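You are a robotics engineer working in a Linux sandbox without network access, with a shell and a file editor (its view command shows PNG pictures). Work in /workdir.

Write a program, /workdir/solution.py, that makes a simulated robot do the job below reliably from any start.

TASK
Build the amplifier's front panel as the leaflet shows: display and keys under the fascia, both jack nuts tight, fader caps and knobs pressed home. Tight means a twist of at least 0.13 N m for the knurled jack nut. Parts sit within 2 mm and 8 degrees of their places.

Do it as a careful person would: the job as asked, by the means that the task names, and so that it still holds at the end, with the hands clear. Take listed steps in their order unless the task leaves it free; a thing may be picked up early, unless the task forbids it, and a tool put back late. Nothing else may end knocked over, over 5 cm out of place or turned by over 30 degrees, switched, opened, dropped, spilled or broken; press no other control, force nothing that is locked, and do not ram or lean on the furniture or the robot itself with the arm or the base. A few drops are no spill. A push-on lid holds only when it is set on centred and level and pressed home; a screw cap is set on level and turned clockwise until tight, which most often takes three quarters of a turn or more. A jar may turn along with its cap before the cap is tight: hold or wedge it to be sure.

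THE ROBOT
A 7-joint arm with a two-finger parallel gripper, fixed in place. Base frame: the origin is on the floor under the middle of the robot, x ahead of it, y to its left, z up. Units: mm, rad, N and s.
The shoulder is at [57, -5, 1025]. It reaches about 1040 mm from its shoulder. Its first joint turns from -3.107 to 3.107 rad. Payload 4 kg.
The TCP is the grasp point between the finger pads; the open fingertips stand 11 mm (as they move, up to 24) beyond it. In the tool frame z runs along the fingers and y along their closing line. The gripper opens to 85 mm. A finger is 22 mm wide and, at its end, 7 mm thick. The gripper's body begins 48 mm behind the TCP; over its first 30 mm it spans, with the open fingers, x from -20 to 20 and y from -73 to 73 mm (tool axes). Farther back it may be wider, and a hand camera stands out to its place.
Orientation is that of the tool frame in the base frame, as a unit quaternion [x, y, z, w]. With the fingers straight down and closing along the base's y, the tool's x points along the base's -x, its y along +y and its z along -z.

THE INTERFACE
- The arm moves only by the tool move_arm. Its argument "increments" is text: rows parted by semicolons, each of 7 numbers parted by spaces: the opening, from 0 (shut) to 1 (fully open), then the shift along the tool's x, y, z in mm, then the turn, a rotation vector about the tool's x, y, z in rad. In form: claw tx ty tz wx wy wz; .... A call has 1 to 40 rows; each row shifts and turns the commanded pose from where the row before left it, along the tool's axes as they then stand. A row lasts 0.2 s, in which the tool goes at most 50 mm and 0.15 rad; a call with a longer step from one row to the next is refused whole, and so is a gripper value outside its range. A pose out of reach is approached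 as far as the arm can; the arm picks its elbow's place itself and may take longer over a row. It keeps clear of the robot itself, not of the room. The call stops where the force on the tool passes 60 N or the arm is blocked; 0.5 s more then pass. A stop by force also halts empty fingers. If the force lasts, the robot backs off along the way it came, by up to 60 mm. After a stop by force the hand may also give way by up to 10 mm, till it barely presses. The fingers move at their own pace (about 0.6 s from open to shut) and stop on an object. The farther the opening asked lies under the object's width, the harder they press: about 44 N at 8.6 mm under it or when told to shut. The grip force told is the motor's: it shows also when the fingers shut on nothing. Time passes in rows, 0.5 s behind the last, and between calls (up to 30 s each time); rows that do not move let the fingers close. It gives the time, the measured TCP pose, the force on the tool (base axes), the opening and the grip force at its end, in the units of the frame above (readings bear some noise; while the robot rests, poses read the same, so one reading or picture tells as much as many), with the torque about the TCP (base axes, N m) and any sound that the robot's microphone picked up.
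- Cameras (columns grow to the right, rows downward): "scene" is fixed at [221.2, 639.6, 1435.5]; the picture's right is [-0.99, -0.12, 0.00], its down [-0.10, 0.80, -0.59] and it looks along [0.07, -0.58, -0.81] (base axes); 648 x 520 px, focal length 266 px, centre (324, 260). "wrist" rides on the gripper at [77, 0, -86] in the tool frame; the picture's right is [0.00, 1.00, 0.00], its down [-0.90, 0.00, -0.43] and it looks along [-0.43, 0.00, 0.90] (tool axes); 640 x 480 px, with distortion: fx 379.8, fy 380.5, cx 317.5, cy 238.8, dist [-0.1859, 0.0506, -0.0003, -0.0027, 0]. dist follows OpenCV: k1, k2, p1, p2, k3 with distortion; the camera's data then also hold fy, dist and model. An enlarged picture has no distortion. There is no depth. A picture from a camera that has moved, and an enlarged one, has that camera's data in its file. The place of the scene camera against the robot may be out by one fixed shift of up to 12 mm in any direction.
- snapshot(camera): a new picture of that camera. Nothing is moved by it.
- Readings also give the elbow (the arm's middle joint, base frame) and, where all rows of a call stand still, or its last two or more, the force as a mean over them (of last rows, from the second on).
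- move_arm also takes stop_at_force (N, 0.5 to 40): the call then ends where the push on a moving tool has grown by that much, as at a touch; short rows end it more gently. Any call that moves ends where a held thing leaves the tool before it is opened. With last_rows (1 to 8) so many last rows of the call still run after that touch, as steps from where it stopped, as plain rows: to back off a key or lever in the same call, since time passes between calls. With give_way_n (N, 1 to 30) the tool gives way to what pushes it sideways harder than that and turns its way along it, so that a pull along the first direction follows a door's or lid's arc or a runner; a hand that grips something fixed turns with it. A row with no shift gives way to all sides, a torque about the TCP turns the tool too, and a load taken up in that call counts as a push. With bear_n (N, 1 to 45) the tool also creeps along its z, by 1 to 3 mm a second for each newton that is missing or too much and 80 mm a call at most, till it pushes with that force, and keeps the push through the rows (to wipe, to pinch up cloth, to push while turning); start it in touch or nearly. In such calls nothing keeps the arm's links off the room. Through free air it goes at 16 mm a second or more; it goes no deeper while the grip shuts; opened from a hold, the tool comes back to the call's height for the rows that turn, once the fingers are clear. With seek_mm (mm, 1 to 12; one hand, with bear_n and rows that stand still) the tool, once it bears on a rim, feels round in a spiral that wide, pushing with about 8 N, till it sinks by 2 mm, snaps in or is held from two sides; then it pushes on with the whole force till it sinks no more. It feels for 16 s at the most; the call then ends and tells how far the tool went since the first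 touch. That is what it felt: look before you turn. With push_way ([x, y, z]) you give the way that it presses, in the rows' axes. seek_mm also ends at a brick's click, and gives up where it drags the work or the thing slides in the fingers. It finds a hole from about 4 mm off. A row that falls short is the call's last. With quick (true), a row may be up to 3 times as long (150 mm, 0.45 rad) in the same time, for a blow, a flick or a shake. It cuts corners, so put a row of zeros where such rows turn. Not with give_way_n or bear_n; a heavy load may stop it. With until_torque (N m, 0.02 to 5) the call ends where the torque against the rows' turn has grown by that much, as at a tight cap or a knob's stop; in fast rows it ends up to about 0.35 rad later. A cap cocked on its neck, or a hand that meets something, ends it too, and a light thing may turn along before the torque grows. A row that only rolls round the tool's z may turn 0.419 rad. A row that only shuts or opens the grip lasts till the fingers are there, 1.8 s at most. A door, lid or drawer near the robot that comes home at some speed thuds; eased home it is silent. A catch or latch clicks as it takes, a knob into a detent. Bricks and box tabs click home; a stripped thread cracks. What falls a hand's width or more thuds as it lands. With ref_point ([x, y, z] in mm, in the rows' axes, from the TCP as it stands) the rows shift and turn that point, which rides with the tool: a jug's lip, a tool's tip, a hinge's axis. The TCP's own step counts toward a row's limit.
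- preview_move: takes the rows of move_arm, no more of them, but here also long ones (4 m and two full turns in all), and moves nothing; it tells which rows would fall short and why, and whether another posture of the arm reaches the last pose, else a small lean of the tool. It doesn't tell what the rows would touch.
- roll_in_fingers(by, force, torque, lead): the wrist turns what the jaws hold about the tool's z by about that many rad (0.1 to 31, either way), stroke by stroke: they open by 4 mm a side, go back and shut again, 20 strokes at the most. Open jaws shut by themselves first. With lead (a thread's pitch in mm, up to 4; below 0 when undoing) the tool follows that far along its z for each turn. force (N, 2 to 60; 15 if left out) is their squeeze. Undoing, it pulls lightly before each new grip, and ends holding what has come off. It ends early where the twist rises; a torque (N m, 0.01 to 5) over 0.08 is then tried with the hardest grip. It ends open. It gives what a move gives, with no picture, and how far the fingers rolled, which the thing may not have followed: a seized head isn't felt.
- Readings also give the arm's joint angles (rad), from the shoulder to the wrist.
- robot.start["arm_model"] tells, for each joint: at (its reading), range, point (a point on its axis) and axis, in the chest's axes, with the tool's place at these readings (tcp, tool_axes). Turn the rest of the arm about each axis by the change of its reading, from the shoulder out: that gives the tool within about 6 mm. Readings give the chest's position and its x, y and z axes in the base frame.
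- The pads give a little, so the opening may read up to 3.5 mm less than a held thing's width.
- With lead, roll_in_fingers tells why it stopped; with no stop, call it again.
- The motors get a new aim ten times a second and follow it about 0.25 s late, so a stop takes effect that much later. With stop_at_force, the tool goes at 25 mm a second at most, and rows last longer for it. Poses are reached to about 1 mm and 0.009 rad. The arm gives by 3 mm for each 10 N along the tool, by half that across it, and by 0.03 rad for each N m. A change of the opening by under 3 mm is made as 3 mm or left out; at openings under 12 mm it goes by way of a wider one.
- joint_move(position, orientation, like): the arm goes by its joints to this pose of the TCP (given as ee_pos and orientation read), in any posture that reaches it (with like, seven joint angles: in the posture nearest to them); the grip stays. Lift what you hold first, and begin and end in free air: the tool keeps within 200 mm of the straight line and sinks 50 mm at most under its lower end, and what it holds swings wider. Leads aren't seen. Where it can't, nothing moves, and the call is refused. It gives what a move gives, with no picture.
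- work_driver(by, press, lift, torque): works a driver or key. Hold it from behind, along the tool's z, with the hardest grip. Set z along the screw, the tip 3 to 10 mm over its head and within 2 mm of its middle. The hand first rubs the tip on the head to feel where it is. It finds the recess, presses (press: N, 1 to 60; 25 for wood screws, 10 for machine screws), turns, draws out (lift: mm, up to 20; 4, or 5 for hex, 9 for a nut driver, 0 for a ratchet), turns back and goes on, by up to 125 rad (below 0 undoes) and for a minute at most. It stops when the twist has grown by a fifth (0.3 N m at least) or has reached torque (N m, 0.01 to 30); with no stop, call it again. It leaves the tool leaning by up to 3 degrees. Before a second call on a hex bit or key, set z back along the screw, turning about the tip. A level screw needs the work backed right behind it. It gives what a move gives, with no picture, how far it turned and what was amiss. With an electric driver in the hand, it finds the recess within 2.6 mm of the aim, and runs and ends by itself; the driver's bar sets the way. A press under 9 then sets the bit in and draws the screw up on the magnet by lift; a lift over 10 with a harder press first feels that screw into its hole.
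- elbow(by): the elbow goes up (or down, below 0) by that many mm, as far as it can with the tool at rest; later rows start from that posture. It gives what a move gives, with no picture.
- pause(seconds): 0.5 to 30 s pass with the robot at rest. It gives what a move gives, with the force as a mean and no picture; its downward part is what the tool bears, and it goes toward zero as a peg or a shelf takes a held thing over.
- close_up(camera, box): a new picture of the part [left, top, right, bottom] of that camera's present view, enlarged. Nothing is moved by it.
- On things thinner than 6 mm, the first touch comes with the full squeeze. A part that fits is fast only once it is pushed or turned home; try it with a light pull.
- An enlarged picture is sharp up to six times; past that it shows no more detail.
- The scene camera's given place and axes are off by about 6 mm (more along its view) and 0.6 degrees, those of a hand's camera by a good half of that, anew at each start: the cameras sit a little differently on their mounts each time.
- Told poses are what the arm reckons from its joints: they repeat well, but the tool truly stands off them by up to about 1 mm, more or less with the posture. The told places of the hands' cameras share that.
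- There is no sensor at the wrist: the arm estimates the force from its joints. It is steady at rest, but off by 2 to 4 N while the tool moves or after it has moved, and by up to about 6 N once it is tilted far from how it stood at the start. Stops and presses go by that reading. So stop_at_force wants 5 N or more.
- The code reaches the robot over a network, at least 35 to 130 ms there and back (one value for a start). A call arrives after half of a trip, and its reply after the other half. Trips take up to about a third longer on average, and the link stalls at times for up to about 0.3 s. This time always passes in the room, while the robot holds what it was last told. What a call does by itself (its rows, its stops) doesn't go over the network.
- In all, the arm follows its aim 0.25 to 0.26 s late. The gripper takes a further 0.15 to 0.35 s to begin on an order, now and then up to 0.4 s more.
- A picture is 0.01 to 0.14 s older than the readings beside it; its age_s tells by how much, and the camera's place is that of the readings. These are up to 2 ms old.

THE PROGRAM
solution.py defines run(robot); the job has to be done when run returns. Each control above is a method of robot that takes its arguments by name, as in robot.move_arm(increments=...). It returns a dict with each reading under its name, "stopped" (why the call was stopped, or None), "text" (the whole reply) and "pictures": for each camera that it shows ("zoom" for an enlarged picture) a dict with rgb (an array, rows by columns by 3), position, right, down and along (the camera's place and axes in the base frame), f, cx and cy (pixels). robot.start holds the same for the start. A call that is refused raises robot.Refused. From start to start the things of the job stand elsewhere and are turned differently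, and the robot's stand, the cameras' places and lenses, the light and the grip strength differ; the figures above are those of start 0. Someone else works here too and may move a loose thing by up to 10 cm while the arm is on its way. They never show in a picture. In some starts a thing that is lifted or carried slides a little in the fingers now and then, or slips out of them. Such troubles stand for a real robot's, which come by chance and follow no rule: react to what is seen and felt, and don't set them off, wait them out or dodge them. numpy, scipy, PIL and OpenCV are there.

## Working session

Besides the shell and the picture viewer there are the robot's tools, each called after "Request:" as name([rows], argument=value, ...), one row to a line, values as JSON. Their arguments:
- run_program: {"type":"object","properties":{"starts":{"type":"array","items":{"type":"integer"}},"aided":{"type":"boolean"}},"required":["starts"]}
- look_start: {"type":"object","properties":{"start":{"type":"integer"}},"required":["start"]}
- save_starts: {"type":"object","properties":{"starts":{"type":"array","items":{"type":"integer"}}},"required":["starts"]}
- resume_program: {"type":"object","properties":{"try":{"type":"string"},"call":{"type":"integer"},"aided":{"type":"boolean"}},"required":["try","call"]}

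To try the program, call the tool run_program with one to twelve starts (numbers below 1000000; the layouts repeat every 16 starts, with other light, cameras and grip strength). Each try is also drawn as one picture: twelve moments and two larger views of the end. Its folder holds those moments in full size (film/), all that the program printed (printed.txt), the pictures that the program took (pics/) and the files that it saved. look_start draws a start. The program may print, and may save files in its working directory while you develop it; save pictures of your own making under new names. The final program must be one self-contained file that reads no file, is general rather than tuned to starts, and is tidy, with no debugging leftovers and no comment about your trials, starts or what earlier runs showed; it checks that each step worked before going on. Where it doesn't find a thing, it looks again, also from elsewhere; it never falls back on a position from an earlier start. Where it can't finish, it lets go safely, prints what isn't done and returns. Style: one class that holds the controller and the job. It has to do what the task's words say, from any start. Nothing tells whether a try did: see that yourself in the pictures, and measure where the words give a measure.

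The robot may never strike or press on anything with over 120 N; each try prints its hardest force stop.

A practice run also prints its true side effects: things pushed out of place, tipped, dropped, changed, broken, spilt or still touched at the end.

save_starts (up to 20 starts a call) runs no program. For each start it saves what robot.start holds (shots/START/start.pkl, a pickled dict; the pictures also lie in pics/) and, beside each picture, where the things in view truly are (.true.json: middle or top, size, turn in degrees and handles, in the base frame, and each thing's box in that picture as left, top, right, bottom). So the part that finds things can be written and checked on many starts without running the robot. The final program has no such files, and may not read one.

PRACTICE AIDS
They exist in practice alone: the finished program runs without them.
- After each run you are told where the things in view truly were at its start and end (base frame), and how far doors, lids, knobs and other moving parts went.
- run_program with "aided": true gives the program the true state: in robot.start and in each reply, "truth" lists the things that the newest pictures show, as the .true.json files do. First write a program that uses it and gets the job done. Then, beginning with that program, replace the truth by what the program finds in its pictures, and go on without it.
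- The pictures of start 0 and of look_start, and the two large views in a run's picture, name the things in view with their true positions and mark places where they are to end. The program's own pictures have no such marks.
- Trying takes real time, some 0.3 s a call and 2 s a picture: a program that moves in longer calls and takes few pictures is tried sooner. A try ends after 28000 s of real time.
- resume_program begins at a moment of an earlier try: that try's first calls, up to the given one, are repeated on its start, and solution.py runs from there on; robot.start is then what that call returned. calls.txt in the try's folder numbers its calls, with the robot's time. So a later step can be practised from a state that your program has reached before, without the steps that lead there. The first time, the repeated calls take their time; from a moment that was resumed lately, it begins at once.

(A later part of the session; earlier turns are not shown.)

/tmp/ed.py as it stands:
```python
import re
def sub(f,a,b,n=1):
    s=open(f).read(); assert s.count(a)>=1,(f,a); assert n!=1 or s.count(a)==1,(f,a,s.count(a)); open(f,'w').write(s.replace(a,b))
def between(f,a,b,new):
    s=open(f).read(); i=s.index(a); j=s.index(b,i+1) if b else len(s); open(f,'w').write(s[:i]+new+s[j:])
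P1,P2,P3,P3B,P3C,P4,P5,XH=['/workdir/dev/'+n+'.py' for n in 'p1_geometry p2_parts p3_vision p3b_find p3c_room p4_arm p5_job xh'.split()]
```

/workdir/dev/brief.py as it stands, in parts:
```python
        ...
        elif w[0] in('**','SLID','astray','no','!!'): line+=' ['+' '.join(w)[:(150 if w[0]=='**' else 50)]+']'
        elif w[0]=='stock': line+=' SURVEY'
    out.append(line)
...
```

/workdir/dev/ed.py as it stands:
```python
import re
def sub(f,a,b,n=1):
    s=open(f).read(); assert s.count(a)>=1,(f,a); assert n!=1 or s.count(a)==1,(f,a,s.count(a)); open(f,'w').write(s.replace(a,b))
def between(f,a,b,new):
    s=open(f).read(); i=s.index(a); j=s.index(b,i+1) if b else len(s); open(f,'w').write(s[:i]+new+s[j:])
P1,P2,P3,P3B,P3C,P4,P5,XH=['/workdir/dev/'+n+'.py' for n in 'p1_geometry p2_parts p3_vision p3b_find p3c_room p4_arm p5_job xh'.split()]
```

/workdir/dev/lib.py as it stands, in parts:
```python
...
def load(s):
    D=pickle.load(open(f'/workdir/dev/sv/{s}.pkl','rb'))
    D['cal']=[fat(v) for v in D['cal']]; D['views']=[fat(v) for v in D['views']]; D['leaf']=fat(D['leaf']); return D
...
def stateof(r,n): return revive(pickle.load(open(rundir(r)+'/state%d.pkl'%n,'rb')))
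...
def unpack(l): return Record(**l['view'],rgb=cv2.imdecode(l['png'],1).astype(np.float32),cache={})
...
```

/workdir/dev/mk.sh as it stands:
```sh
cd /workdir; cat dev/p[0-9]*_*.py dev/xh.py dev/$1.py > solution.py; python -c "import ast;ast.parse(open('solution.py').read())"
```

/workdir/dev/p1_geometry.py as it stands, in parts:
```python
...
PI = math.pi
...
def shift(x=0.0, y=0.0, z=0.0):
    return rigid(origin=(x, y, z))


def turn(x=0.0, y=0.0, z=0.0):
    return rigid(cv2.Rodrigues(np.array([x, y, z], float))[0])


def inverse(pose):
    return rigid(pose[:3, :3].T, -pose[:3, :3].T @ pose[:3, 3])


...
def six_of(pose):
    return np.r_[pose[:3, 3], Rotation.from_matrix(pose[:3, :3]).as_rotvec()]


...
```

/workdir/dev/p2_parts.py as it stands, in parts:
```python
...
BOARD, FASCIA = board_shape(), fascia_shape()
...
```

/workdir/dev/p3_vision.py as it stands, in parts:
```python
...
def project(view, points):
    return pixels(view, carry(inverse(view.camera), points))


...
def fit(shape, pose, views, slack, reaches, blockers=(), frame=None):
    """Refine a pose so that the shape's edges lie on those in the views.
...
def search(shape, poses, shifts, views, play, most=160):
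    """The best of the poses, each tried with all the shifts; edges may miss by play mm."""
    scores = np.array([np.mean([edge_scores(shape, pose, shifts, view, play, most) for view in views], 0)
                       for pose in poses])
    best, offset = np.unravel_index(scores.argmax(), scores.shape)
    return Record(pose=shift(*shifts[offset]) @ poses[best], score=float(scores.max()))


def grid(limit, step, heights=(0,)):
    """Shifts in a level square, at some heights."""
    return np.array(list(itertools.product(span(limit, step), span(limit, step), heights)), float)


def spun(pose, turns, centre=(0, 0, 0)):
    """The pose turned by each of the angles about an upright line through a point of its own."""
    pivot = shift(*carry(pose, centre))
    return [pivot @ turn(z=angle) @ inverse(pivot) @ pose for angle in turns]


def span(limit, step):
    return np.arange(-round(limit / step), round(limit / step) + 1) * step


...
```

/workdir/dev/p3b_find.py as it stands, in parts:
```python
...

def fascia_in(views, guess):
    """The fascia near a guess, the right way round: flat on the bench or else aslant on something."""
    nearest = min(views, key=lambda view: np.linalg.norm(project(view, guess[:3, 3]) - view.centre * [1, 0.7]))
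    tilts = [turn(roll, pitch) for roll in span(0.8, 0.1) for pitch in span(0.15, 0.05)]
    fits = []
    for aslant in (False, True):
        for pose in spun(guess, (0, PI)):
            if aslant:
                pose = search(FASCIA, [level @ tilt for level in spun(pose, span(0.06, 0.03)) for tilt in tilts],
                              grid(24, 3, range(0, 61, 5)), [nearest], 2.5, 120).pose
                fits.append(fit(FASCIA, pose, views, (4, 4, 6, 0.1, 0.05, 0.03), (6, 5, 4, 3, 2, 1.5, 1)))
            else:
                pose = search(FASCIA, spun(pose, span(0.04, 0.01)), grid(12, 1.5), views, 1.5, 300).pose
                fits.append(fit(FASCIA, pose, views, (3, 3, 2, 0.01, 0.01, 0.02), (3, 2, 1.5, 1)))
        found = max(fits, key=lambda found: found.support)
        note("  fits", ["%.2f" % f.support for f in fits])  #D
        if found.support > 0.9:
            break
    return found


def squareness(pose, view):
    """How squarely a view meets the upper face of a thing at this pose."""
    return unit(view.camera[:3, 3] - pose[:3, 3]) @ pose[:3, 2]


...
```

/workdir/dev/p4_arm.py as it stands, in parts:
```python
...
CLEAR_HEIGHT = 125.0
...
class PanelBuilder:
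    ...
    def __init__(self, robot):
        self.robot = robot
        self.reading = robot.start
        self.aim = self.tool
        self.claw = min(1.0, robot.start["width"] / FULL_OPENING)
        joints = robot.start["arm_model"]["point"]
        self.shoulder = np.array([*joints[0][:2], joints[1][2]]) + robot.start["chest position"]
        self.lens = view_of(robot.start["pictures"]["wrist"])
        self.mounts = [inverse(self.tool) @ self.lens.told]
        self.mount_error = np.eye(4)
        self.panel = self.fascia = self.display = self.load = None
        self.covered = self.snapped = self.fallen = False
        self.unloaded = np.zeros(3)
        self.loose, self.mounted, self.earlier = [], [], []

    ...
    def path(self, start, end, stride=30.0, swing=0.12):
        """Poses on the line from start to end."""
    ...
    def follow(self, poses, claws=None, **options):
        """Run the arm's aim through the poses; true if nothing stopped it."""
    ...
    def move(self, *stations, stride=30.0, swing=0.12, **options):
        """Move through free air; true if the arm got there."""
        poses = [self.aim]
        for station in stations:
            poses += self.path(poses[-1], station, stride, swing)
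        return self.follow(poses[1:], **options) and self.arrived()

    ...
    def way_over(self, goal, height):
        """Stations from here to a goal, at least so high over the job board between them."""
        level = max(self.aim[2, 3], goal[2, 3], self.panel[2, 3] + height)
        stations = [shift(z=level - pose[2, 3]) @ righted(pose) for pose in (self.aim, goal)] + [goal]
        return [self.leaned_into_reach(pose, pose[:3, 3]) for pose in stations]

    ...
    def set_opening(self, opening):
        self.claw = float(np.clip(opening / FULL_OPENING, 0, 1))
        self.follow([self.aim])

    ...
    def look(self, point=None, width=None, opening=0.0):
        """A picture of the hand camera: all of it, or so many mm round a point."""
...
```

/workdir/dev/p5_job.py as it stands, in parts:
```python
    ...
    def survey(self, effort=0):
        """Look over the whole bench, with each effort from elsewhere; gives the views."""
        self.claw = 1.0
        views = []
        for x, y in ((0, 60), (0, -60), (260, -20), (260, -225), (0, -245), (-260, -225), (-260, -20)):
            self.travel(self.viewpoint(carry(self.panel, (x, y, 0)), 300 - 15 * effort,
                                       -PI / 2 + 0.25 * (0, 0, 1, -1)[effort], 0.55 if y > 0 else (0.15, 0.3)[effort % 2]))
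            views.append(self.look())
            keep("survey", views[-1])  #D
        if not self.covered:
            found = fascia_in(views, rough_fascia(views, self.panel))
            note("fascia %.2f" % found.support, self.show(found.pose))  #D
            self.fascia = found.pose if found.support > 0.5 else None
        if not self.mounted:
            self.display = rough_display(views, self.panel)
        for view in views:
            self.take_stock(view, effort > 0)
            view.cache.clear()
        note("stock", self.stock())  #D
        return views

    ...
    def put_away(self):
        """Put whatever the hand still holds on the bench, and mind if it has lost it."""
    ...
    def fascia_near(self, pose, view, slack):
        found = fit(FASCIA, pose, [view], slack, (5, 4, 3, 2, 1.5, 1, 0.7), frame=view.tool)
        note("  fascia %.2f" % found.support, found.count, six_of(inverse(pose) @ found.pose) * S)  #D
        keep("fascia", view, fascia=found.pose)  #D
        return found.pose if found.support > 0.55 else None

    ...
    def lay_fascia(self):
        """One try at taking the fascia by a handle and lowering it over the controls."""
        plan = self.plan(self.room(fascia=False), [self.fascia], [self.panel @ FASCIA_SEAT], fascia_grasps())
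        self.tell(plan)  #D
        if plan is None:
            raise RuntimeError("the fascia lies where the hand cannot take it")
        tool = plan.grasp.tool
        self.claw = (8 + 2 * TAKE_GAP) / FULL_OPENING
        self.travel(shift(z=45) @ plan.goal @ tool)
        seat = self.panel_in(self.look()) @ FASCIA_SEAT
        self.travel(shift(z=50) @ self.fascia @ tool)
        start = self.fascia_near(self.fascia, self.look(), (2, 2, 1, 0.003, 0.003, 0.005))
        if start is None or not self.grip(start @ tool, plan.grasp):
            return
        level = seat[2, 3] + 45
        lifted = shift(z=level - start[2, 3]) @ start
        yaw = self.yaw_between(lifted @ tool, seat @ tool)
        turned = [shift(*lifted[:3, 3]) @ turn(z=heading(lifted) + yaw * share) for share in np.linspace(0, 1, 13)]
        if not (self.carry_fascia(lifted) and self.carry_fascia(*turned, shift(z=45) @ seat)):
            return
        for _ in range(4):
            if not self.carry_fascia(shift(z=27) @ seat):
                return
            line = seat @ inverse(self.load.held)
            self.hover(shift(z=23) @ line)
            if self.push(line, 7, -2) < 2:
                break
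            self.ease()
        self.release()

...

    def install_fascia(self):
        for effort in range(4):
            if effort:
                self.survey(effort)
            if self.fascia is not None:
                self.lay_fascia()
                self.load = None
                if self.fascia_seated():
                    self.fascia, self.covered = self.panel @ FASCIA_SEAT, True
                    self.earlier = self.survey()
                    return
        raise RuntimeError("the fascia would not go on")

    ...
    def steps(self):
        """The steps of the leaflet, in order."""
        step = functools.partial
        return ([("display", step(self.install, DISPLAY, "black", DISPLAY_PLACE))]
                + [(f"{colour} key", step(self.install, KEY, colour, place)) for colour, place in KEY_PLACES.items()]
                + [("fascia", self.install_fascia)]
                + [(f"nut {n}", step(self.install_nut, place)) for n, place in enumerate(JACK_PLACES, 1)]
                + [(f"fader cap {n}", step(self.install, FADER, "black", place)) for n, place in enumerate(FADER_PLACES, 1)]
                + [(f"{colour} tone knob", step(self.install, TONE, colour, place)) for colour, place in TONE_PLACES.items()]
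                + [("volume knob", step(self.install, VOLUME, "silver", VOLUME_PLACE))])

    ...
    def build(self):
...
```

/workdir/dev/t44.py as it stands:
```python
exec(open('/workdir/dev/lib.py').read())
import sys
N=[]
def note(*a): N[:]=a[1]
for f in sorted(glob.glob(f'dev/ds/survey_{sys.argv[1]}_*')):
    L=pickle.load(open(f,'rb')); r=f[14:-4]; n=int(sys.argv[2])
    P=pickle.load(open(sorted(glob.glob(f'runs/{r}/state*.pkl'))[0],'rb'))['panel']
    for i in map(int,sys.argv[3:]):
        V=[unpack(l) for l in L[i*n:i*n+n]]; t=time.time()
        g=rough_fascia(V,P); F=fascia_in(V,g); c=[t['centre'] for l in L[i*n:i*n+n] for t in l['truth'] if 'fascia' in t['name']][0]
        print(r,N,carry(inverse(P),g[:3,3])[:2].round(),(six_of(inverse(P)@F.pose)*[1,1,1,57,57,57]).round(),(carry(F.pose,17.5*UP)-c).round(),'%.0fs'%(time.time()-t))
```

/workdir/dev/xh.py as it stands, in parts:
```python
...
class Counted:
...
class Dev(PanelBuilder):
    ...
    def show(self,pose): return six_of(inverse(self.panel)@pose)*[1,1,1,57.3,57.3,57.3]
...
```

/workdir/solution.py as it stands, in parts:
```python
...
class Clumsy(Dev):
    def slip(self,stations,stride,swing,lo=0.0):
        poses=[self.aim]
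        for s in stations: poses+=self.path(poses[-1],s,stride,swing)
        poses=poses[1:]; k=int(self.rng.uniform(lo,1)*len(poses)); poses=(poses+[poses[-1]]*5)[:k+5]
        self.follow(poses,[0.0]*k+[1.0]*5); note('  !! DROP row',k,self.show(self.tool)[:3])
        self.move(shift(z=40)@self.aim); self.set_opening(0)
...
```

```bash
cd /workdir; grep -h "fascia\|seated\|^cal" runs/028_start1051/notes.txt | cut -c1-200; python - <<'E'
exec(open('/workdir/dev/lib.py').read())
for r in ('028_start1051','028_start1049'):
    L=pickle.load(open(f'dev/ds/survey_{r}.pkl','rb'))[:6]; P=stateof(r,0).panel; V=[unpack(l) for l in L]
    for v in V:
        F=fit(FASCIA,P@shift(0,-130),[v],(3,3,2,.01,.01,.02),(3,2,1.5,1)); print('%.2f'%F.support,F.count,six_of(inverse(P)@F.pose)*S)
E
```

```text
cal 0.96 cal 0.94 cal 0.95 cal 0.97 cal 0.94 cal 0.95 cal 0.97 [645.45 356.53 748.32   0.     0.   -41.66] [ 2.15  3.9   1.07  0.07 -4.12  3.59]
fascia 0.65 [   0.76 -130.84    0.29   -0.06    0.04    0.35]
== 6 fascia call 213 log 52 t 259.8 cpu 17
  fascia 0.98 260 [ 0.35 -0.65  0.15 -0.12 -0.15 -4.4 ]
  fascia 1.00 174 [-0.2  -0.89 -0.73  2.96  5.2  -6.93]
  fascia 0.94 164 [-0.02 -0.08 -0.27 -1.72  3.08 -1.45]
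  fascia 0.99 172 [ 0.05 -0.06 -0.14 -1.94  1.64 -0.4 ]
  seated 0.84 [-0.06  1.59  1.58  0.64  3.69  1.09]
0.75 290 [   0.   -129.13    1.47   -4.62   -5.      2.72]
0.95 146 [  -0.09 -126.5     1.28   -0.59    0.52    2.21]
0.72 120 [   2.05 -129.82    0.78    0.33    2.65   -0.18]
0.98 193 [   2.47 -129.75    0.81   -0.34    0.65    0.62]
1.00 209 [   1.82 -132.85    0.63    2.48    2.34    1.06]
0.93 219 [  -0.76 -132.38    0.42    0.9     2.85   -1.26]
0.97 386 [   0.25 -129.36    0.51   -1.45    0.55    0.67]
0.99 139 [   0.3  -127.66    0.26    0.24   -0.53    4.1 ]
0.99 166 [   1.5  -127.77    0.47    0.36   -0.1     0.56]
0.99 198 [   1.43 -129.61    0.45   -0.04   -0.15    0.11]
1.00 192 [   1.37 -131.46    0.61    0.81    1.14    0.32]
0.98 217 [  -0.18 -131.44    0.14    3.5    -0.68   -0.14]
```

```bash
cd /workdir; python - <<'E'
exec(open('/workdir/dev/ed.py').read())
between(P3B,"def fascia_in(","def squareness(",'''def fascia_in(views, guess):
    """The fascia near a guess, the right way round: flat on the bench or else aslant on something."""
    views = sorted(views, key=lambda view: np.linalg.norm(project(view, guess[:3, 3]) - view.centre * [1, 0.7]))[:3]
    slants = [turn(roll, pitch) for roll in span(0.8, 0.1) for pitch in span(0.15, 0.05)]
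    fits = []
    for tilts, heights, slack in (([turn()], [0], (3, 3, 2, 0.01, 0.01, 0.03)),
                                  (slants, range(0, 61, 5), (4, 4, 6, 0.1, 0.05, 0.03))):
        for way in spun(guess, (0, PI)):
            poses = [level @ tilt for level in spun(way, span(0.06, 0.03)) for tilt in tilts]
            rough = search(FASCIA, poses, grid(24, 3, heights), views[:1], 2.5, 120)
            fits.append(fit(FASCIA, rough.pose, views, slack, (6, 5, 4, 3, 2, 1.5, 1)))
        found = max(fits, key=lambda found: found.support)
        note("  fits", ["%.2f" % f.support for f in fits])  #D
        if found.support > 0.9:
            break
    return found


''')
sub(P5,"self.fascia_near(self.fascia, self.look(), (2, 2, 1, 0.003, 0.003, 0.005))","self.fascia_near(self.fascia, self.look(), (2, 2, 1, 0.005, 0.005, 0.005))")
sub(P5,"self.fascia = found.pose if found.support > 0.5 else None","self.fascia = found.pose if found.support > 0.55 else None")
sub(P5,'''            if effort:
                self.survey(effort)
            if self.fascia is not None:''','''            if effort:
                self.survey(effort - 1)
            if self.fascia is not None:''')
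sub(P5,'''    def install_fascia(self):
        for effort in range(4):''','''    def install_fascia(self):
        for effort in range(5):''')
E
python dev/t44.py 029 7 1 & python dev/t44.py 028 6 0 > /tmp/o; wait; cat /tmp/o
cat > dev/xf.py <<'E'
class Clumsy(Dev):
    def slip(self,stations,stride,swing,lo=0.0):
        poses=[self.aim]
        for s in stations: poses+=self.path(poses[-1],s,stride,swing)
        poses=poses[1:]; k=int(RNG.uniform(lo,.9)*len(poses)); poses=(poses+[poses[-1]]*3)[:k+3]
        self.follow(poses,[0.0]*k+[1.0]*3); note('  !! DROP row',k,self.show(self.tool)[:3])
        self.move(shift(z=30)@self.aim); self.set_opening(0)
    def checkpoint(self,left):
        Dev.checkpoint(self,left); DUE[0]=RNG.random()<{'display':.6,'fascia':.6,'volume knob':.9}.get(left[0][0],.4)
    def carry_fascia(self,*poses):
        if len(poses)>1 and DUE[0]:
            DUE[0]=False; self.move(*[p@inverse(self.load.held) for p in poses[:-1]],stride=15,swing=.08)
            goal=shift(*RNG.uniform(-8,8,2))@poses[-1]@turn(z=RNG.uniform(-.1,.1))
            self.slip([goal@inverse(self.load.held)],15,.08,.4); return False
        return Dev.carry_fascia(self,*poses)
    def bring(self,goal):
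        if DUE[0]:
            DUE[0]=False; self.slip(self.way_over(goal@inverse(self.load.held),CLEAR_HEIGHT),30,.12); return False
        return Dev.bring(self,goal)
    def steps(self):
        def safe(f):
            try: f()
            except RuntimeError as e: note('  !! FAILED',e); print('failed:',e); self.put_away()
        return [(n,functools.partial(safe,f)) if n!='fascia' else (n,f) for n,f in Dev.steps(self)]
DUE=[False]
def run(robot):
    global RNG
    RNG=np.random.default_rng(int(robot.start['pictures']['wrist']['rgb'].sum()))
    Clumsy(Counted(robot)).build()
E
sed -i "s/elif w\[0\]=='stock'/elif w[0] in('tumbled','newcomer'): line+=' '+w[0][:3]+w[1][1:]+('\/'+w[-1] if w[0][0]=='t' else '')\n        elif w[0]=='stock'/" dev/brief.py; sh dev/mk.sh xf
```

```text
029_start1008 ['0.47', '0.83', '0.42', '0.97'] [ -3. -95.] [ -3. -96.   5.   5.   0.  -2.] [-0.  1.  1.] 21s
029_start1009 ['1.00', '0.43'] [  -6. -113.] [  -3. -114.    1.   -0.    0.   -0.] [1. 2. 0.] 1s
029_start1010 ['0.51', '0.38', '0.99', '0.53'] [ -6. -83.] [ -4. -81.  19.  24.  -0.   0.] [ 0. -0. -1.] 18s
029_start1011 ['0.99', '0.46'] [  -9. -107.] [  -6. -109.    0.   -0.    0.    0.] [0. 0. 1.] 1s
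029_start1012 ['0.80', '0.51', '0.98', '0.53'] [ -3. -86.] [ -3. -89.   7.   5.   0.  -1.] [-0.  1.  1.] 9s
029_start1013 ['0.43', '0.99'] [  -6. -119.] [  -2. -119.    0.   -0.   -0.   -1.] [ 1. -1. -0.] 1s
029_start1014 ['0.31', '0.33', '0.90', '0.41'] [ -9. -56.] [ -9. -56.  30.  41.   1.   2.] [-0.  0.  1.] 6s
029_start1015 ['0.98', '0.46'] [  54. -131.] [  53. -128.    1.   -0.    0.   -0.] [-0. -0. -0.] 1s
029_start1016 ['0.45', '0.99'] [  -3. -110.] [  -1. -112.    0.   -0.   -0.   -1.] [ 0. -1. -0.] 1s
029_start1020 ['0.99', '0.48'] [ -42. -131.] [ -40. -132.    0.    0.    0.  170.] [-0.  0.  1.] 1s
029_start1034 ['0.40', '0.34', '0.88', '0.44'] [ -9. -59.] [ -1. -62.  29.  39.   1.   4.] [ 1. -0.  1.] 6s
029_start1049 ['0.99', '0.44'] [  -3. -116.] [  -1. -117.    0.   -0.    0.   -0.] [-1.  1.  1.] 1s
028_start1014 ['0.95', '0.43'] [  -3. -131.] [  -0. -129.    0.   -0.    0.   -0.] [ 0. -0.  1.] 1s
028_start1016 ['0.98', '0.41'] [  -3. -128.] [  -0. -129.    1.    0.   -0.   -0.] [ 0. -1.  0.] 1s
028_start1020 ['0.95', '0.36'] [  21. -131.] [  18. -130.    0.   -0.    1.  171.] [ 0. -0.  0.] 1s
028_start1034 ['0.88', '0.39', '0.88', '0.26'] [  -3. -128.] [  -0. -130.    0.   -0.    0.   -0.] [-0.  0.  0.] 20s
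028_start1035 ['0.98', '0.43'] [  -3. -128.] [  -0. -130.    1.   -0.   -0.    0.] [0. 0. 0.] 1s
028_start1041 ['0.93', '0.38'] [  -3. -128.] [  -1. -129.    1.   -0.   -0.    0.] [0. 1. 1.] 1s
028_start1049 ['0.93', '0.40'] [  -0. -128.] [   0. -130.    0.    0.   -0.    0.] [-1.  1.  0.] 1s
028_start1051 ['0.70', '0.36', '0.71', '0.35'] [  -0. -128.] [  -0. -130.    1.   -0.    0.    0.] [-1.  2.  1.] 17s
028_start1059 ['0.93', '0.46'] [  -3. -131.] [   0. -130.    1.   -0.    0.    0.] [-1.  0.  0.] 1s
028_start1061 ['0.97', '0.43'] [  -3. -131.] [  -0. -130.    0.   -0.    0.   -0.] [ 0. -0.  0.] 1s
028_start52 ['0.98', '0.45'] [  -3. -131.] [  -0. -130.    0.    0.   -0.    0.] [-0.  0.  1.] 1s
028_start57 ['0.95', '0.42'] [  -3. -131.] [  -0. -130.    0.   -0.    0.    0.] [0. 1. 0.] 1s
```

Request:
run_program(starts=[1104,1105,1106,1107,1108,1110,1112,1114,1116,1117,1118,1119], aided=true)

```text
start 1104: the program ran to its end; ended at 2358 s after 1571 calls; force stops 0; side effects: none; picture: runs/030_start1104/film.png
truly, at the start (base frame, mm): fascia plate middle [499.0, 289.0, 766.0], turned -39.0 degrees; display module middle [319.0, 229.0, 749.0], turned 131.0 degrees; key cap middle [368.0, 612.0, 758.0], turned 7.0 degrees; key cap middle [393.0, 570.0, 758.0], turned -39.0 degrees; key cap middle [432.0, 538.0, 758.0], turned -34.0 degrees; key cap middle [339.0, 543.0, 758.0], turned -44.0 degrees; key cap middle [400.0, 518.0, 758.0], turned -86.0 degrees; knurled jack nut middle [273.0, 487.0, 753.0], turned -39.0 degrees; knurled jack nut middle [324.0, 446.0, 753.0], turned -39.0 degrees; fader cap middle [354.0, 311.0, 756.0], turned -3.0 degrees; fader cap middle [384.0, 283.0, 756.0], turned -75.0 degrees; fader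 cap middle [439.0, 215.0, 756.0], turned -35.0 degrees; fader cap middle [481.0, 181.0, 756.0], turned -43.0 degrees; fader cap middle [524.0, 146.0, 756.0], turned -39.0 degrees; tone knob middle [721.0, 204.0, 758.0], turned -39.0 degrees; tone knob middle [758.0, 148.0, 758.0], turned -39.0 degrees
truly, at the end (base frame, mm): fascia plate middle [584.0, 391.0, 802.0], turned -39.0 degrees; display module middle [540.0, 455.0, 783.0], turned -39.0 degrees; key cap middle [501.0, 486.0, 787.0], turned 140.0 degrees; key cap middle [506.0, 426.0, 787.0], turned -40.0 degrees; key cap middle [526.0, 409.0, 787.0], turned -128.0 degrees; key cap middle [546.0, 393.0, 787.0], turned 50.0 degrees; key cap middle [566.0, 376.0, 787.0], turned 140.0 degrees; knurled jack nut middle [659.0, 300.0, 792.0], turned -97.0 degrees; knurled jack nut middle [479.0, 447.0, 792.0], turned -67.0 degrees; fader cap middle [656.0, 367.0, 796.0], turned -40.0 degrees; fader cap middle [594.0, 405.0, 796.0], turned -39.0 degrees; fader cap middle [609.0, 386.0, 796.0], turned -40.0 degrees; fader cap middle [632.0, 376.0, 796.0], turned -40.0 degrees; fader cap middle [580.0, 427.0, 796.0], turned -40.0 degrees; tone knob middle [589.0, 357.0, 799.0], turned -39.0 degrees; tone knob middle [612.0, 338.0, 799.0], turned -55.0 degrees
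The front panel is built.

start 1105: the program ran to its end; ended at 1224 s after 790 calls; force stops 0; side effects: none; picture: runs/030_start1105/film.png
truly, at the start (base frame, mm): fascia plate middle [544.0, 237.0, 766.0], turned -40.0 degrees; display module middle [291.0, 271.0, 752.0], turned 126.0 degrees; key cap middle [402.0, 551.0, 758.0], turned -45.0 degrees; key cap middle [440.0, 519.0, 758.0], turned -40.0 degrees; key cap middle [466.0, 498.0, 758.0], turned -21.0 degrees; key cap middle [386.0, 492.0, 758.0], turned -45.0 degrees; key cap middle [434.0, 465.0, 758.0], turned -169.0 degrees; knurled jack nut middle [320.0, 437.0, 753.0], turned -40.0 degrees; knurled jack nut middle [379.0, 387.0, 753.0], turned 72.0 degrees; fader cap middle [386.0, 254.0, 756.0], turned 59.0 degrees; fader cap middle [428.0, 214.0, 756.0], turned -23.0 degrees; fader cap middle [483.0, 164.0, 756.0], turned -36.0 degrees; fader cap middle [525.0, 129.0, 756.0], turned -44.0 degrees; fader cap middle [568.0, 94.0, 756.0], turned -40.0 degrees; tone knob middle [765.0, 151.0, 758.0], turned -40.0 degrees; tone knob middle [785.0, 97.0, 758.0], turned 142.0 degrees
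truly, at the end (base frame, mm): fascia plate middle [586.0, 282.0, 791.0], turned -39.0 degrees; display module middle [585.0, 401.0, 783.0], turned -40.0 degrees; key cap middle [546.0, 433.0, 787.0], turned -130.0 degrees; key cap middle [550.0, 373.0, 787.0], turned 50.0 degrees; key cap middle [586.0, 290.0, 757.0], turned 63.0 degrees; key cap middle [590.0, 339.0, 787.0], turned -130.0 degrees; key cap middle [610.0, 323.0, 787.0], turned 140.0 degrees; knurled jack nut middle [320.0, 437.0, 753.0], turned -40.0 degrees; knurled jack nut middle [379.0, 388.0, 753.0], turned 72.0 degrees; fader cap middle [389.0, 259.0, 756.0], turned 55.0 degrees; fader cap middle [428.0, 214.0, 756.0], turned -23.0 degrees; fader cap middle [483.0, 164.0, 756.0], turned -36.0 degrees; fader cap middle [526.0, 129.0, 756.0], turned -44.0 degrees; fader cap middle [568.0, 94.0, 756.0], turned -40.0 degrees; tone knob middle [765.0, 151.0, 758.0], turned -40.0 degrees; tone knob middle [785.0, 97.0, 758.0], turned 142.0 degrees
failed: the key cap would not go on
Stopped: the fascia lies where the hand cannot take it. Not done: fascia, nut 1, nut 2, fader cap 1, fader cap 2, fader cap 3, fader cap 4, fader cap 5, blue tone knob, green tone knob, red tone knob, volume knob.

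start 1106: the program ran to its end; ended at 2720 s after 1687 calls; force stops 0; side effects: none; picture: runs/030_start1106/film.png
truly, at the start (base frame, mm): fascia plate middle [312.0, 455.0, 766.0], turned 2.0 degrees; display module middle [-50.0, 437.0, 753.0], turned 45.0 degrees; key cap middle [-3.0, 594.0, 758.0], turned -3.0 degrees; key cap middle [47.0, 596.0, 758.0], turned 2.0 degrees; key cap middle [97.0, 598.0, 758.0], turned 7.0 degrees; key cap middle [24.0, 540.0, 758.0], turned -3.0 degrees; key cap middle [74.0, 542.0, 758.0], turned 2.0 degrees; knurled jack nut middle [12.0, 455.0, 753.0], turned 2.0 degrees; knurled jack nut middle [69.0, 445.0, 753.0], turned 61.0 degrees; fader cap middle [220.0, 361.0, 756.0], turned -16.0 degrees; fader cap middle [260.0, 358.0, 756.0], turned 2.0 degrees; fader cap middle [303.0, 365.0, 756.0], turned -86.0 degrees; fader cap middle [370.0, 362.0, 756.0], turned -2.0 degrees; fader cap middle [425.0, 364.0, 756.0], turned 2.0 degrees; tone knob middle [534.0, 537.0, 758.0], turned 2.0 degrees; tone knob middle [600.0, 520.0, 758.0], turned 2.0 degrees
truly, at the end (base frame, mm): fascia plate middle [307.0, 587.0, 807.0], turned 2.0 degrees; display module middle [233.0, 604.0, 783.0], turned 2.0 degrees; key cap middle [186.0, 581.0, 781.0], turned 174.0 degrees; key cap middle [226.0, 560.0, 787.0], turned 92.0 degrees; key cap middle [252.0, 561.0, 787.0], turned 2.0 degrees; key cap middle [278.0, 562.0, 787.0], turned 92.0 degrees; knurled jack nut middle [12.0, 455.0, 753.0], turned 2.0 degrees; knurled jack nut middle [69.0, 445.0, 753.0], turned 61.0 degrees; fader cap middle [220.0, 361.0, 756.0], turned -16.0 degrees; fader cap middle [260.0, 358.0, 756.0], turned 2.0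 degrees; fader cap middle [303.0, 365.0, 756.0], turned -86.0 degrees; fader cap middle [370.0, 362.0, 756.0], turned -2.0 degrees; fader cap middle [425.0, 364.0, 756.0], turned 2.0 degrees; tone knob middle [534.0, 537.0, 758.0], turned 2.0 degrees; tone knob middle [600.0, 520.0, 758.0], turned 2.0 degrees; tone knob middle [552.0, 458.0, 758.0], turned 2.0 degrees
failed: the key cap would not go on
failed: the key cap would not go on
Stopped: the fascia would not go on. Not done: fascia, nut 1, nut 2, fader cap 1, fader cap 2, fader cap 3, fader cap 4, fader cap 5, blue tone knob, green tone knob, red tone knob, volume knob.

start 1107: the program ran to its end; ended at 2630 s after 1632 calls; force stops 0; side effects: none; picture: runs/030_start1107/film.png
truly, at the start (base frame, mm): fascia plate middle [607.0, 174.0, 766.0], turned -44.0 degrees; fader cap middle [501.0, 144.0, 756.0], turned -44.0 degrees; fader cap middle [531.0, 118.0, 756.0], turned -104.0 degrees; fader cap middle [581.0, 67.0, 756.0], turned -48.0 degrees; fader cap middle [620.0, 29.0, 756.0], turned -44.0 degrees; tone knob middle [821.0, 72.0, 758.0], turned -44.0 degrees; tone knob middle [854.0, 12.0, 758.0], turned -44.0 degrees; tone knob middle [776.0, 4.0, 758.0], turned -44.0 degrees; volume knob middle [889.0, 89.0, 759.0], turned 102.0 degrees
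truly, at the end (base frame, mm): fascia plate middle [700.0, 269.0, 802.0], turned -44.0 degrees; display module middle [420.0, 566.0, 750.0], turned 91.0 degrees; key cap middle [625.0, 370.0, 787.0], turned 46.0 degrees; key cap middle [625.0, 310.0, 787.0], turned -134.0 degrees; key cap middle [644.0, 292.0, 787.0], turned -133.0 degrees; key cap middle [663.0, 274.0, 787.0], turned -44.0 degrees; key cap middle [542.0, 413.0, 758.0], turned 10.0 degrees; knurled jack nut middle [600.0, 333.0, 792.0], turned 82.0 degrees; knurled jack nut middle [768.0, 173.0, 798.0], turned -66.0 degrees; fader cap middle [711.0, 283.0, 796.0], turned -44.0 degrees; fader cap middle [747.0, 251.0, 796.0], turned -43.0 degrees; fader cap middle [725.0, 263.0, 796.0], turned 136.0 degrees; fader cap middle [764.0, 349.0, 748.0], turned 136.0 degrees; fader cap middle [699.0, 305.0, 796.0], turned -44.0 degrees; tone knob middle [703.0, 235.0, 799.0], turned -11.0 degrees; tone knob middle [725.0, 215.0, 799.0], turned -59.0 degrees
failed: the display lies where the hand cannot take it
failed: the key cap would not go on
failed: no brass jack nut was found
failed: the fader cap lies where the hand cannot take it
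The front panel is built.

start 1108: the program ran to its end; ended at 2468 s after 1529 calls; force stops 0; side effects: none; picture: runs/030_start1108/film.png
truly, at the start (base frame, mm): fascia plate middle [581.0, 187.0, 766.0], turned -47.0 degrees; display module middle [370.0, 185.0, 747.0], turned -39.0 degrees; key cap middle [480.0, 517.0, 758.0], turned -52.0 degrees; key cap middle [514.0, 480.0, 758.0], turned -47.0 degrees; key cap middle [548.0, 443.0, 758.0], turned -42.0 degrees; key cap middle [457.0, 461.0, 758.0], turned -52.0 degrees; key cap middle [492.0, 406.0, 758.0], turned 148.0 degrees; knurled jack nut middle [385.0, 414.0, 753.0], turned -47.0 degrees; knurled jack nut middle [429.0, 367.0, 753.0], turned -47.0 degrees; fader cap middle [436.0, 203.0, 756.0], turned -51.0 degrees; fader cap middle [474.0, 163.0, 756.0], turned -47.0 degrees; fader cap middle [511.0, 123.0, 756.0], turned -43.0 degrees; fader cap middle [548.0, 82.0, 756.0], turned -51.0 degrees; fader cap middle [566.0, 48.0, 756.0], turned -157.0 degrees; tone knob middle [789.0, 73.0, 758.0], turned -47.0 degrees; tone knob middle [830.0, -2.0, 758.0], turned 22.0 degrees
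truly, at the end (base frame, mm): fascia plate middle [677.0, 277.0, 802.0], turned -47.0 degrees; display module middle [643.0, 345.0, 783.0], turned -47.0 degrees; key cap middle [609.0, 382.0, 787.0], turned -138.0 degrees; key cap middle [605.0, 322.0, 787.0], turned -48.0 degrees; key cap middle [546.0, 428.0, 757.0], turned 99.0 degrees; key cap middle [640.0, 283.0, 787.0], turned 42.0 degrees; key cap middle [658.0, 264.0, 787.0], turned 42.0 degrees; knurled jack nut middle [739.0, 176.0, 792.0], turned -97.0 degrees; knurled jack nut middle [582.0, 347.0, 792.0], turned -66.0 degrees; fader cap middle [679.0, 312.0, 796.0], turned -48.0 degrees; fader cap middle [689.0, 289.0, 796.0], turned -48.0 degrees; fader cap middle [513.0, 123.0, 756.0], turned -44.0 degrees; fader cap middle [723.0, 255.0, 796.0], turned 133.0 degrees; fader cap middle [702.0, 268.0, 796.0], turned 133.0 degrees; tone knob middle [678.0, 242.0, 799.0], turned -47.0 degrees; tone knob middle [699.0, 220.0, 799.0], turned -115.0 degrees
failed: the key cap would not go on
failed: the fader cap lies where the hand cannot take it
failed: the volume knob lies where the hand cannot take it
The front panel is built.

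start 1110: the program ran to its end; ended at 3232 s after 2141 calls; force stops 0; side effects: none; picture: runs/030_start1110/film.png
truly, at the start (base frame, mm): fascia plate middle [318.0, 400.0, 766.0], turned -6.0 degrees; display module middle [108.0, 304.0, 758.0], turned -156.0 degrees; key cap middle [27.0, 583.0, 758.0], turned -11.0 degrees; key cap middle [76.0, 578.0, 758.0], turned -6.0 degrees; key cap middle [126.0, 572.0, 758.0], turned -1.0 degrees; key cap middle [45.0, 526.0, 758.0], turned -11.0 degrees; key cap middle [79.0, 517.0, 758.0], turned 81.0 degrees; knurled jack nut middle [21.0, 443.0, 753.0], turned -6.0 degrees; knurled jack nut middle [86.0, 436.0, 753.0], turned -6.0 degrees; fader cap middle [198.0, 317.0, 756.0], turned -10.0 degrees; fader cap middle [253.0, 311.0, 756.0], turned -6.0 degrees; fader cap middle [307.0, 305.0, 756.0], turned -2.0 degrees; fader cap middle [362.0, 299.0, 756.0], turned -10.0 degrees; fader cap middle [417.0, 293.0, 756.0], turned -6.0 degrees; tone knob middle [550.0, 449.0, 758.0], turned -6.0 degrees; tone knob middle [605.0, 429.0, 758.0], turned 80.0 degrees
truly, at the end (base frame, mm): fascia plate middle [332.0, 529.0, 802.0], turned -6.0 degrees; display module middle [262.0, 559.0, 783.0], turned -6.0 degrees; key cap middle [28.0, 568.0, 758.0], turned -111.0 degrees; key cap middle [249.0, 516.0, 787.0], turned -96.0 degrees; key cap middle [275.0, 514.0, 787.0], turned -6.0 degrees; key cap middle [300.0, 511.0, 787.0], turned 174.0 degrees; key cap middle [326.0, 508.0, 787.0], turned -6.0 degrees; knurled jack nut middle [21.0, 443.0, 753.0], turned -6.0 degrees; knurled jack nut middle [602.0, 297.0, 758.0], turned -65.0 degrees; fader cap middle [334.0, 547.0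, 796.0], turned -6.0 degrees; fader cap middle [406.0, 549.0, 796.0], turned -6.0 degrees; fader cap middle [382.0, 544.0, 796.0], turned -6.0 degrees; fader cap middle [311.0, 558.0, 796.0], turned -6.0 degrees; fader cap middle [357.0, 540.0, 796.0], turned -6.0 degrees; tone knob middle [356.0, 505.0, 799.0], turned 9.0 degrees; tone knob middle [386.0, 501.0, 799.0], turned 96.0 degrees
failed: the key cap would not go on
failed: the jack nut would not go on
failed: the jack nut would not go on
The front panel is built.

start 1112: the program ran to its end; ended at 1629 s after 1036 calls; force stops 0; side effects: none; picture: runs/030_start1112/film.png
truly, at the start (base frame, mm): fascia plate middle [441.0, -183.0, 766.0], turned -85.0 degrees; display module middle [277.0, -6.0, 753.0], turned -42.0 degrees; key cap middle [563.0, 139.0, 758.0], turned -90.0 degrees; key cap middle [567.0, 89.0, 758.0], turned -85.0 degrees; key cap middle [572.0, 39.0, 758.0], turned -80.0 degrees; key cap middle [510.0, 109.0, 758.0], turned -90.0 degrees; key cap middle [515.0, 59.0, 758.0], turned -85.0 degrees; knurled jack nut middle [424.0, 116.0, 753.0], turned -85.0 degrees; knurled jack nut middle [418.0, 59.0, 753.0], turned -1.0 degrees; fader cap middle [337.0, -82.0, 756.0], turned -89.0 degrees; fader cap middle [342.0, -137.0, 756.0], turned -85.0 degrees; fader cap middle [340.0, -165.0, 756.0], turned -132.0 degrees; volume knob middle [612.0, -414.0, 759.0], turned -85.0 degrees; polishing cloth middle [514.0, 364.0, 754.0], its own corners [[468.0, 476.0, 741.0], [517.0, 397.0, 741.0], [652.0, 278.0, 741.0], [445.0, 311.0, 741.0]], 35% lying open
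truly, at the end (base frame, mm): fascia plate middle [570.0, -170.0, 802.0], turned -85.0 degrees; display module middle [586.0, -95.0, 783.0], turned -85.0 degrees; key cap middle [582.0, -45.0, 787.0], turned -176.0 degrees; key cap middle [542.0, -91.0, 787.0], turned -86.0 degrees; key cap middle [544.0, -117.0, 787.0], turned -86.0 degrees; key cap middle [546.0, -143.0, 787.0], turned -176.0 degrees; key cap middle [548.0, -169.0, 787.0], turned -176.0 degrees; knurled jack nut middle [559.0, -288.0, 792.0], turned -143.0 degrees; knurled jack nut middle [539.0, -57.0, 792.0], turned -22.0 degrees; fader cap middle [594.0, -144.0, 796.0], turned 95.0 degrees; fader cap middle [589.0, -168.0, 796.0], turned -85.0 degrees; fader cap middle [586.0, -193.0, 796.0], turned 94.0 degrees; fader cap middle [595.0, -216.0, 796.0], turned 95.0 degrees; fader cap middle [605.0, -239.0, 796.0], turned -85.0 degrees; tone knob middle [551.0, -199.0, 799.0], turned -70.0 degrees; tone knob middle [554.0, -228.0, 799.0], turned -100.0 degrees
failed: no silver volume knob was found
The front panel is built.

start 1114: the program ran to its end; ended at 1642 s after 1057 calls; force stops 0; side effects: none; picture: runs/030_start1114/film.png
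truly, at the start (base frame, mm): fascia plate middle [373.0, -329.0, 766.0], turned -96.0 degrees; display module middle [376.0, -7.0, 758.0], turned 99.0 degrees; key cap middle [555.0, -37.0, 758.0], turned -101.0 degrees; key cap middle [550.0, -86.0, 758.0], turned -96.0 degrees; key cap middle [544.0, -136.0, 758.0], turned -91.0 degrees; key cap middle [498.0, -56.0, 758.0], turned -101.0 degrees; key cap middle [501.0, -108.0, 758.0], turned -7.0 degrees; knurled jack nut middle [415.0, -32.0, 753.0], turned -96.0 degrees; knurled jack nut middle [408.0, -96.0, 753.0], turned -96.0 degrees; fader cap middle [290.0, -209.0, 756.0], turned -100.0 degrees; fader cap middle [284.0, -264.0, 756.0], turned -96.0 degrees; fader cap middle [278.0, -319.0, 756.0], turned -92.0 degrees; fader cap middle [272.0, -373.0, 756.0], turned -100.0 degrees; fader cap middle [267.0, -428.0, 756.0], turned -96.0 degrees; tone knob middle [423.0, -561.0, 758.0], turned -96.0 degrees; tone knob middle [347.0, -551.0, 758.0], turned -99.0 degrees
truly, at the end (base frame, mm): fascia plate middle [502.0, -343.0, 802.0], turned -96.0 degrees; display module middle [530.0, -272.0, 783.0], turned -96.0 degrees; key cap middle [535.0, -222.0, 787.0], turned 174.0 degrees; key cap middle [487.0, -259.0, 787.0], turned -96.0 degrees; key cap middle [485.0, -285.0, 787.0], turned -96.0 degrees; key cap middle [482.0, -311.0, 787.0], turned 174.0 degrees; key cap middle [480.0, -337.0, 787.0], turned 174.0 degrees; knurled jack nut middle [491.0, -226.0, 792.0], turned -86.0 degrees; knurled jack nut middle [468.0, -456.0, 792.0], turned 87.0 degrees; fader cap middle [291.0, -209.0, 756.0], turned -100.0 degrees; fader cap middle [285.0, -264.0, 756.0], turned -96.0 degrees; fader cap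 middle [279.0, -319.0, 756.0], turned -92.0 degrees; fader cap middle [530.0, -321.0, 796.0], turned -96.0 degrees; fader cap middle [601.0, -332.0, 746.0], turned 169.0 degrees; tone knob middle [477.0, -367.0, 799.0], turned -81.0 degrees; tone knob middle [474.0, -397.0, 799.0], turned -96.0 degrees
failed: the fader cap lies where the hand cannot take it
failed: the fader cap lies where the hand cannot take it
failed: the fader cap lies where the hand cannot take it
failed: the fader cap lies where the hand cannot take it
The front panel is built.

start 1116: the program ran to its end; ended at 1860 s after 1245 calls; force stops 0; side effects: panel display on the floor; picture: runs/030_start1116/film.png
truly, at the start (base frame, mm): fascia plate middle [382.0, -298.0, 766.0], turned 82.0 degrees; display module middle [245.0, -17.0, 752.0], turned 145.0 degrees; key cap middle [530.0, 30.0, 758.0], turned -95.0 degrees; key cap middle [530.0, -20.0, 758.0], turned -90.0 degrees; key cap middle [531.0, -70.0, 758.0], turned -85.0 degrees; key cap middle [475.0, 4.0, 758.0], turned -95.0 degrees; key cap middle [476.0, -46.0, 758.0], turned -90.0 degrees; knurled jack nut middle [390.0, 19.0, 753.0], turned -90.0 degrees; fader cap middle [287.0, -172.0, 756.0], turned -94.0 degrees; fader cap middle [287.0, -227.0, 756.0], turned -90.0 degrees; fader cap middle [270.0, -296.0, 756.0], turned -122.0 degrees; fader cap middle [288.0, -337.0, 756.0], turned -94.0 degrees; fader cap middle [289.0, -392.0, 756.0], turned -90.0 degrees; tone knob middle [460.0, -506.0, 758.0], turned -90.0 degrees; tone knob middle [440.0, -571.0, 758.0], turned -90.0 degrees; tone knob middle [368.0, -535.0, 758.0], turned -125.0 degrees
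truly, at the end (base frame, mm): fascia plate middle [514.0, -281.0, 802.0], turned -89.0 degrees; key cap middle [534.0, -156.0, 787.0], turned -89.0 degrees; key cap middle [491.0, -199.0, 787.0], turned -89.0 degrees; key cap middle [491.0, -225.0, 787.0], turned -89.0 degrees; key cap middle [491.0, -251.0, 787.0], turned -179.0 degrees; key cap middle [491.0, -277.0, 787.0], turned -179.0 degrees; knurled jack nut middle [493.0, -397.0, 792.0], turned -151.0 degrees; knurled jack nut middle [490.0, -165.0, 792.0], turned 101.0 degrees; fader cap middle [539.0, -255.0, 796.0], turned -89.0 degrees; fader cap middle [534.0, -327.0, 796.0], turned -89.0 degrees; fader cap middle [542.0, -351.0, 796.0], turned -89.0 degrees; fader cap middle [527.0, -303.0, 796.0], turned -89.0 degrees; fader cap middle [531.0, -279.0, 796.0], turned -89.0 degrees; tone knob middle [492.0, -307.0, 799.0], turned 73.0 degrees; tone knob middle [492.0, -337.0, 799.0], turned -90.0 degrees; tone knob middle [492.0, -367.0, 799.0], turned -124.0 degrees
failed: no black display was found
The front panel is built.

start 1117: the program ran to its end; ended at 1325 s after 964 calls; force stops 0; side effects: none; picture: runs/030_start1117/film.png
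truly, at the start (base frame, mm): fascia plate middle [540.0, 156.0, 766.0], turned -49.0 degrees; display module middle [263.0, 257.0, 752.0], turned -120.0 degrees; key cap middle [451.0, 489.0, 758.0], turned -54.0 degrees; key cap middle [484.0, 451.0, 758.0], turned -49.0 degrees; key cap middle [517.0, 413.0, 758.0], turned -44.0 degrees; key cap middle [426.0, 434.0, 758.0], turned -54.0 degrees; key cap middle [459.0, 397.0, 758.0], turned -49.0 degrees; knurled jack nut middle [352.0, 378.0, 753.0], turned 153.0 degrees; knurled jack nut middle [394.0, 341.0, 753.0], turned -49.0 degrees; fader cap middle [396.0, 178.0, 756.0], turned -53.0 degrees; fader cap middle [432.0, 136.0, 756.0], turned -49.0 degrees; fader cap middle [468.0, 94.0, 756.0], turned -45.0 degrees; fader cap middle [485.0, 45.0, 756.0], turned 47.0 degrees; fader cap middle [540.0, 11.0, 756.0], turned -49.0 degrees; tone knob middle [743.0, 35.0, 758.0], turned -49.0 degrees; tone knob middle [746.0, -24.0, 758.0], turned 84.0 degrees
truly, at the end (base frame, mm): fascia plate middle [638.0, 241.0, 805.0], turned -49.0 degrees; display module middle [607.0, 312.0, 783.0], turned -49.0 degrees; key cap middle [574.0, 350.0, 787.0], turned -140.0 degrees; key cap middle [568.0, 289.0, 787.0], turned -50.0 degrees; key cap middle [565.0, 333.0, 781.0], turned -50.0 degrees; key cap middle [602.0, 250.0, 787.0], turned -50.0 degrees; key cap middle [619.0, 230.0, 787.0], turned -139.0 degrees; knurled jack nut middle [352.0, 378.0, 753.0], turned 153.0 degrees; knurled jack nut middle [394.0, 341.0, 753.0], turned -49.0 degrees; fader cap middle [396.0, 178.0, 756.0], turned -53.0 degrees; fader cap middle [432.0, 136.0, 756.0], turned -49.0 degrees; fader cap middle [468.0, 95.0, 756.0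], turned -45.0 degrees; fader cap middle [485.0, 45.0, 756.0], turned 46.0 degrees; fader cap middle [540.0, 11.0, 756.0], turned -49.0 degrees; tone knob middle [743.0, 35.0, 758.0], turned -49.0 degrees; tone knob middle [746.0, -24.0, 758.0], turned 84.0 degrees
failed: the key cap lies where the hand cannot take it
Stopped: the fascia would not go on. Not done: fascia, nut 1, nut 2, fader cap 1, fader cap 2, fader cap 3, fader cap 4, fader cap 5, blue tone knob, green tone knob, red tone knob, volume knob.

start 1118: the program ran to its end; ended at 1202 s after 754 calls; force stops 0; side effects: none; picture: runs/030_start1118/film.png
truly, at the start (base frame, mm): fascia plate middle [574.0, 240.0, 766.0], turned -45.0 degrees; display module middle [305.0, 324.0, 754.0], turned 67.0 degrees; key cap middle [478.0, 572.0, 758.0], turned -125.0 degrees; key cap middle [496.0, 530.0, 758.0], turned -45.0 degrees; key cap middle [531.0, 495.0, 758.0], turned -40.0 degrees; key cap middle [455.0, 512.0, 758.0], turned 82.0 degrees; key cap middle [475.0, 473.0, 758.0], turned -45.0 degrees; knurled jack nut middle [369.0, 459.0, 753.0], turned -45.0 degrees; knurled jack nut middle [434.0, 418.0, 753.0], turned -86.0 degrees; fader cap middle [439.0, 260.0, 756.0], turned -48.0 degrees; fader cap middle [465.0, 242.0, 756.0], turned -79.0 degrees; fader cap middle [507.0, 173.0, 756.0], turned -41.0 degrees; fader cap middle [546.0, 134.0, 756.0], turned -49.0 degrees; fader cap middle [578.0, 111.0, 756.0], turned 36.0 degrees; tone knob middle [787.0, 135.0, 758.0], turned -45.0 degrees; tone knob middle [827.0, 63.0, 758.0], turned 7.0 degrees
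truly, at the end (base frame, mm): fascia plate middle [620.0, 291.0, 792.0], turned -45.0 degrees; display module middle [629.0, 400.0, 783.0], turned -45.0 degrees; key cap middle [434.0, 537.0, 757.0], turned 49.0 degrees; key cap middle [592.0, 375.0, 787.0], turned -45.0 degrees; key cap middle [611.0, 357.0, 787.0], turned -45.0 degrees; key cap middle [629.0, 338.0, 787.0], turned -134.0 degrees; key cap middle [648.0, 320.0, 787.0], turned -135.0 degrees; knurled jack nut middle [369.0, 459.0, 753.0], turned -45.0 degrees; knurled jack nut middle [434.0, 418.0, 753.0], turned -86.0 degrees; fader cap middle [439.0, 260.0, 756.0], turned -48.0 degrees; fader cap middle [465.0, 242.0, 756.0], turned -79.0 degrees; fader cap middle [507.0, 173.0, 756.0], turned -41.0 degrees; fader cap middle [546.0, 134.0, 756.0], turned -49.0 degrees; fader cap middle [578.0, 111.0, 756.0], turned 36.0 degrees; tone knob middle [787.0, 135.0, 758.0], turned -45.0 degrees; tone knob middle [827.0, 63.0, 758.0], turned 7.0 degrees
failed: the key cap would not go on
Stopped: the fascia lies where the hand cannot take it. Not done: fascia, nut 1, nut 2, fader cap 1, fader cap 2, fader cap 3, fader cap 4, fader cap 5, blue tone knob, green tone knob, red tone knob, volume knob.

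start 1119: the program ran to its end; ended at 4874 s after 2709 calls; force stops 0; side effects: none; picture: runs/030_start1119/film.png
truly, at the start (base frame, mm): fascia plate middle [414.0, -176.0, 766.0], turned -86.0 degrees; display module middle [442.0, 177.0, 753.0], turned -110.0 degrees; key cap middle [541.0, 144.0, 758.0], turned -91.0 degrees; key cap middle [544.0, 94.0, 758.0], turned -86.0 degrees; key cap middle [548.0, 45.0, 758.0], turned -81.0 degrees; key cap middle [488.0, 115.0, 758.0], turned -91.0 degrees; key cap middle [492.0, 65.0, 758.0], turned -86.0 degrees; knurled jack nut middle [391.0, 138.0, 753.0], turned 21.0 degrees; knurled jack nut middle [398.0, 47.0, 753.0], turned 87.0 degrees; fader cap middle [315.0, -47.0, 756.0], turned 175.0 degrees; fader cap middle [331.0, -108.0, 756.0], turned 33.0 degrees; fader cap middle [328.0, -168.0, 756.0], turned -61.0 degrees; fader cap middle [331.0, -223.0, 756.0], turned 155.0 degrees; fader cap middle [342.0, -276.0, 756.0], turned 86.0 degrees; tone knob middle [506.0, -395.0, 758.0], turned -86.0 degrees; tone knob middle [491.0, -461.0, 758.0], turned -86.0 degrees
truly, at the end (base frame, mm): fascia plate middle [544.0, -166.0, 802.0], turned -86.0 degrees; display module middle [561.0, -91.0, 783.0], turned -86.0 degrees; key cap middle [557.0, -41.0, 787.0], turned 95.0 degrees; key cap middle [516.0, -86.0, 787.0], turned -85.0 degrees; key cap middle [518.0, -112.0, 787.0], turned -85.0 degrees; key cap middle [520.0, -138.0, 787.0], turned -176.0 degrees; key cap middle [522.0, -164.0, 787.0], turned -175.0 degrees; knurled jack nut middle [508.0, -388.0, 758.0], turned 56.0 degrees; knurled jack nut middle [514.0, -52.0, 792.0], turned 50.0 degrees; fader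 cap middle [578.0, -235.0, 796.0], turned 94.0 degrees; fader cap middle [331.0, -108.0, 756.0], turned 33.0 degrees; fader cap middle [328.0, -168.0, 756.0], turned -61.0 degrees; fader cap middle [331.0, -223.0, 756.0], turned 155.0 degrees; fader cap middle [342.0, -276.0, 756.0], turned 86.0 degrees; tone knob middle [524.0, -194.0, 799.0], turned -143.0 degrees; tone knob middle [527.0, -224.0, 799.0], turned 122.0 degrees
failed: the jack nut would not go on
failed: the fader cap would not go on
failed: the fader cap would not go on
failed: the fader cap would not go on
failed: the fader cap would not go on
The front panel is built.
```

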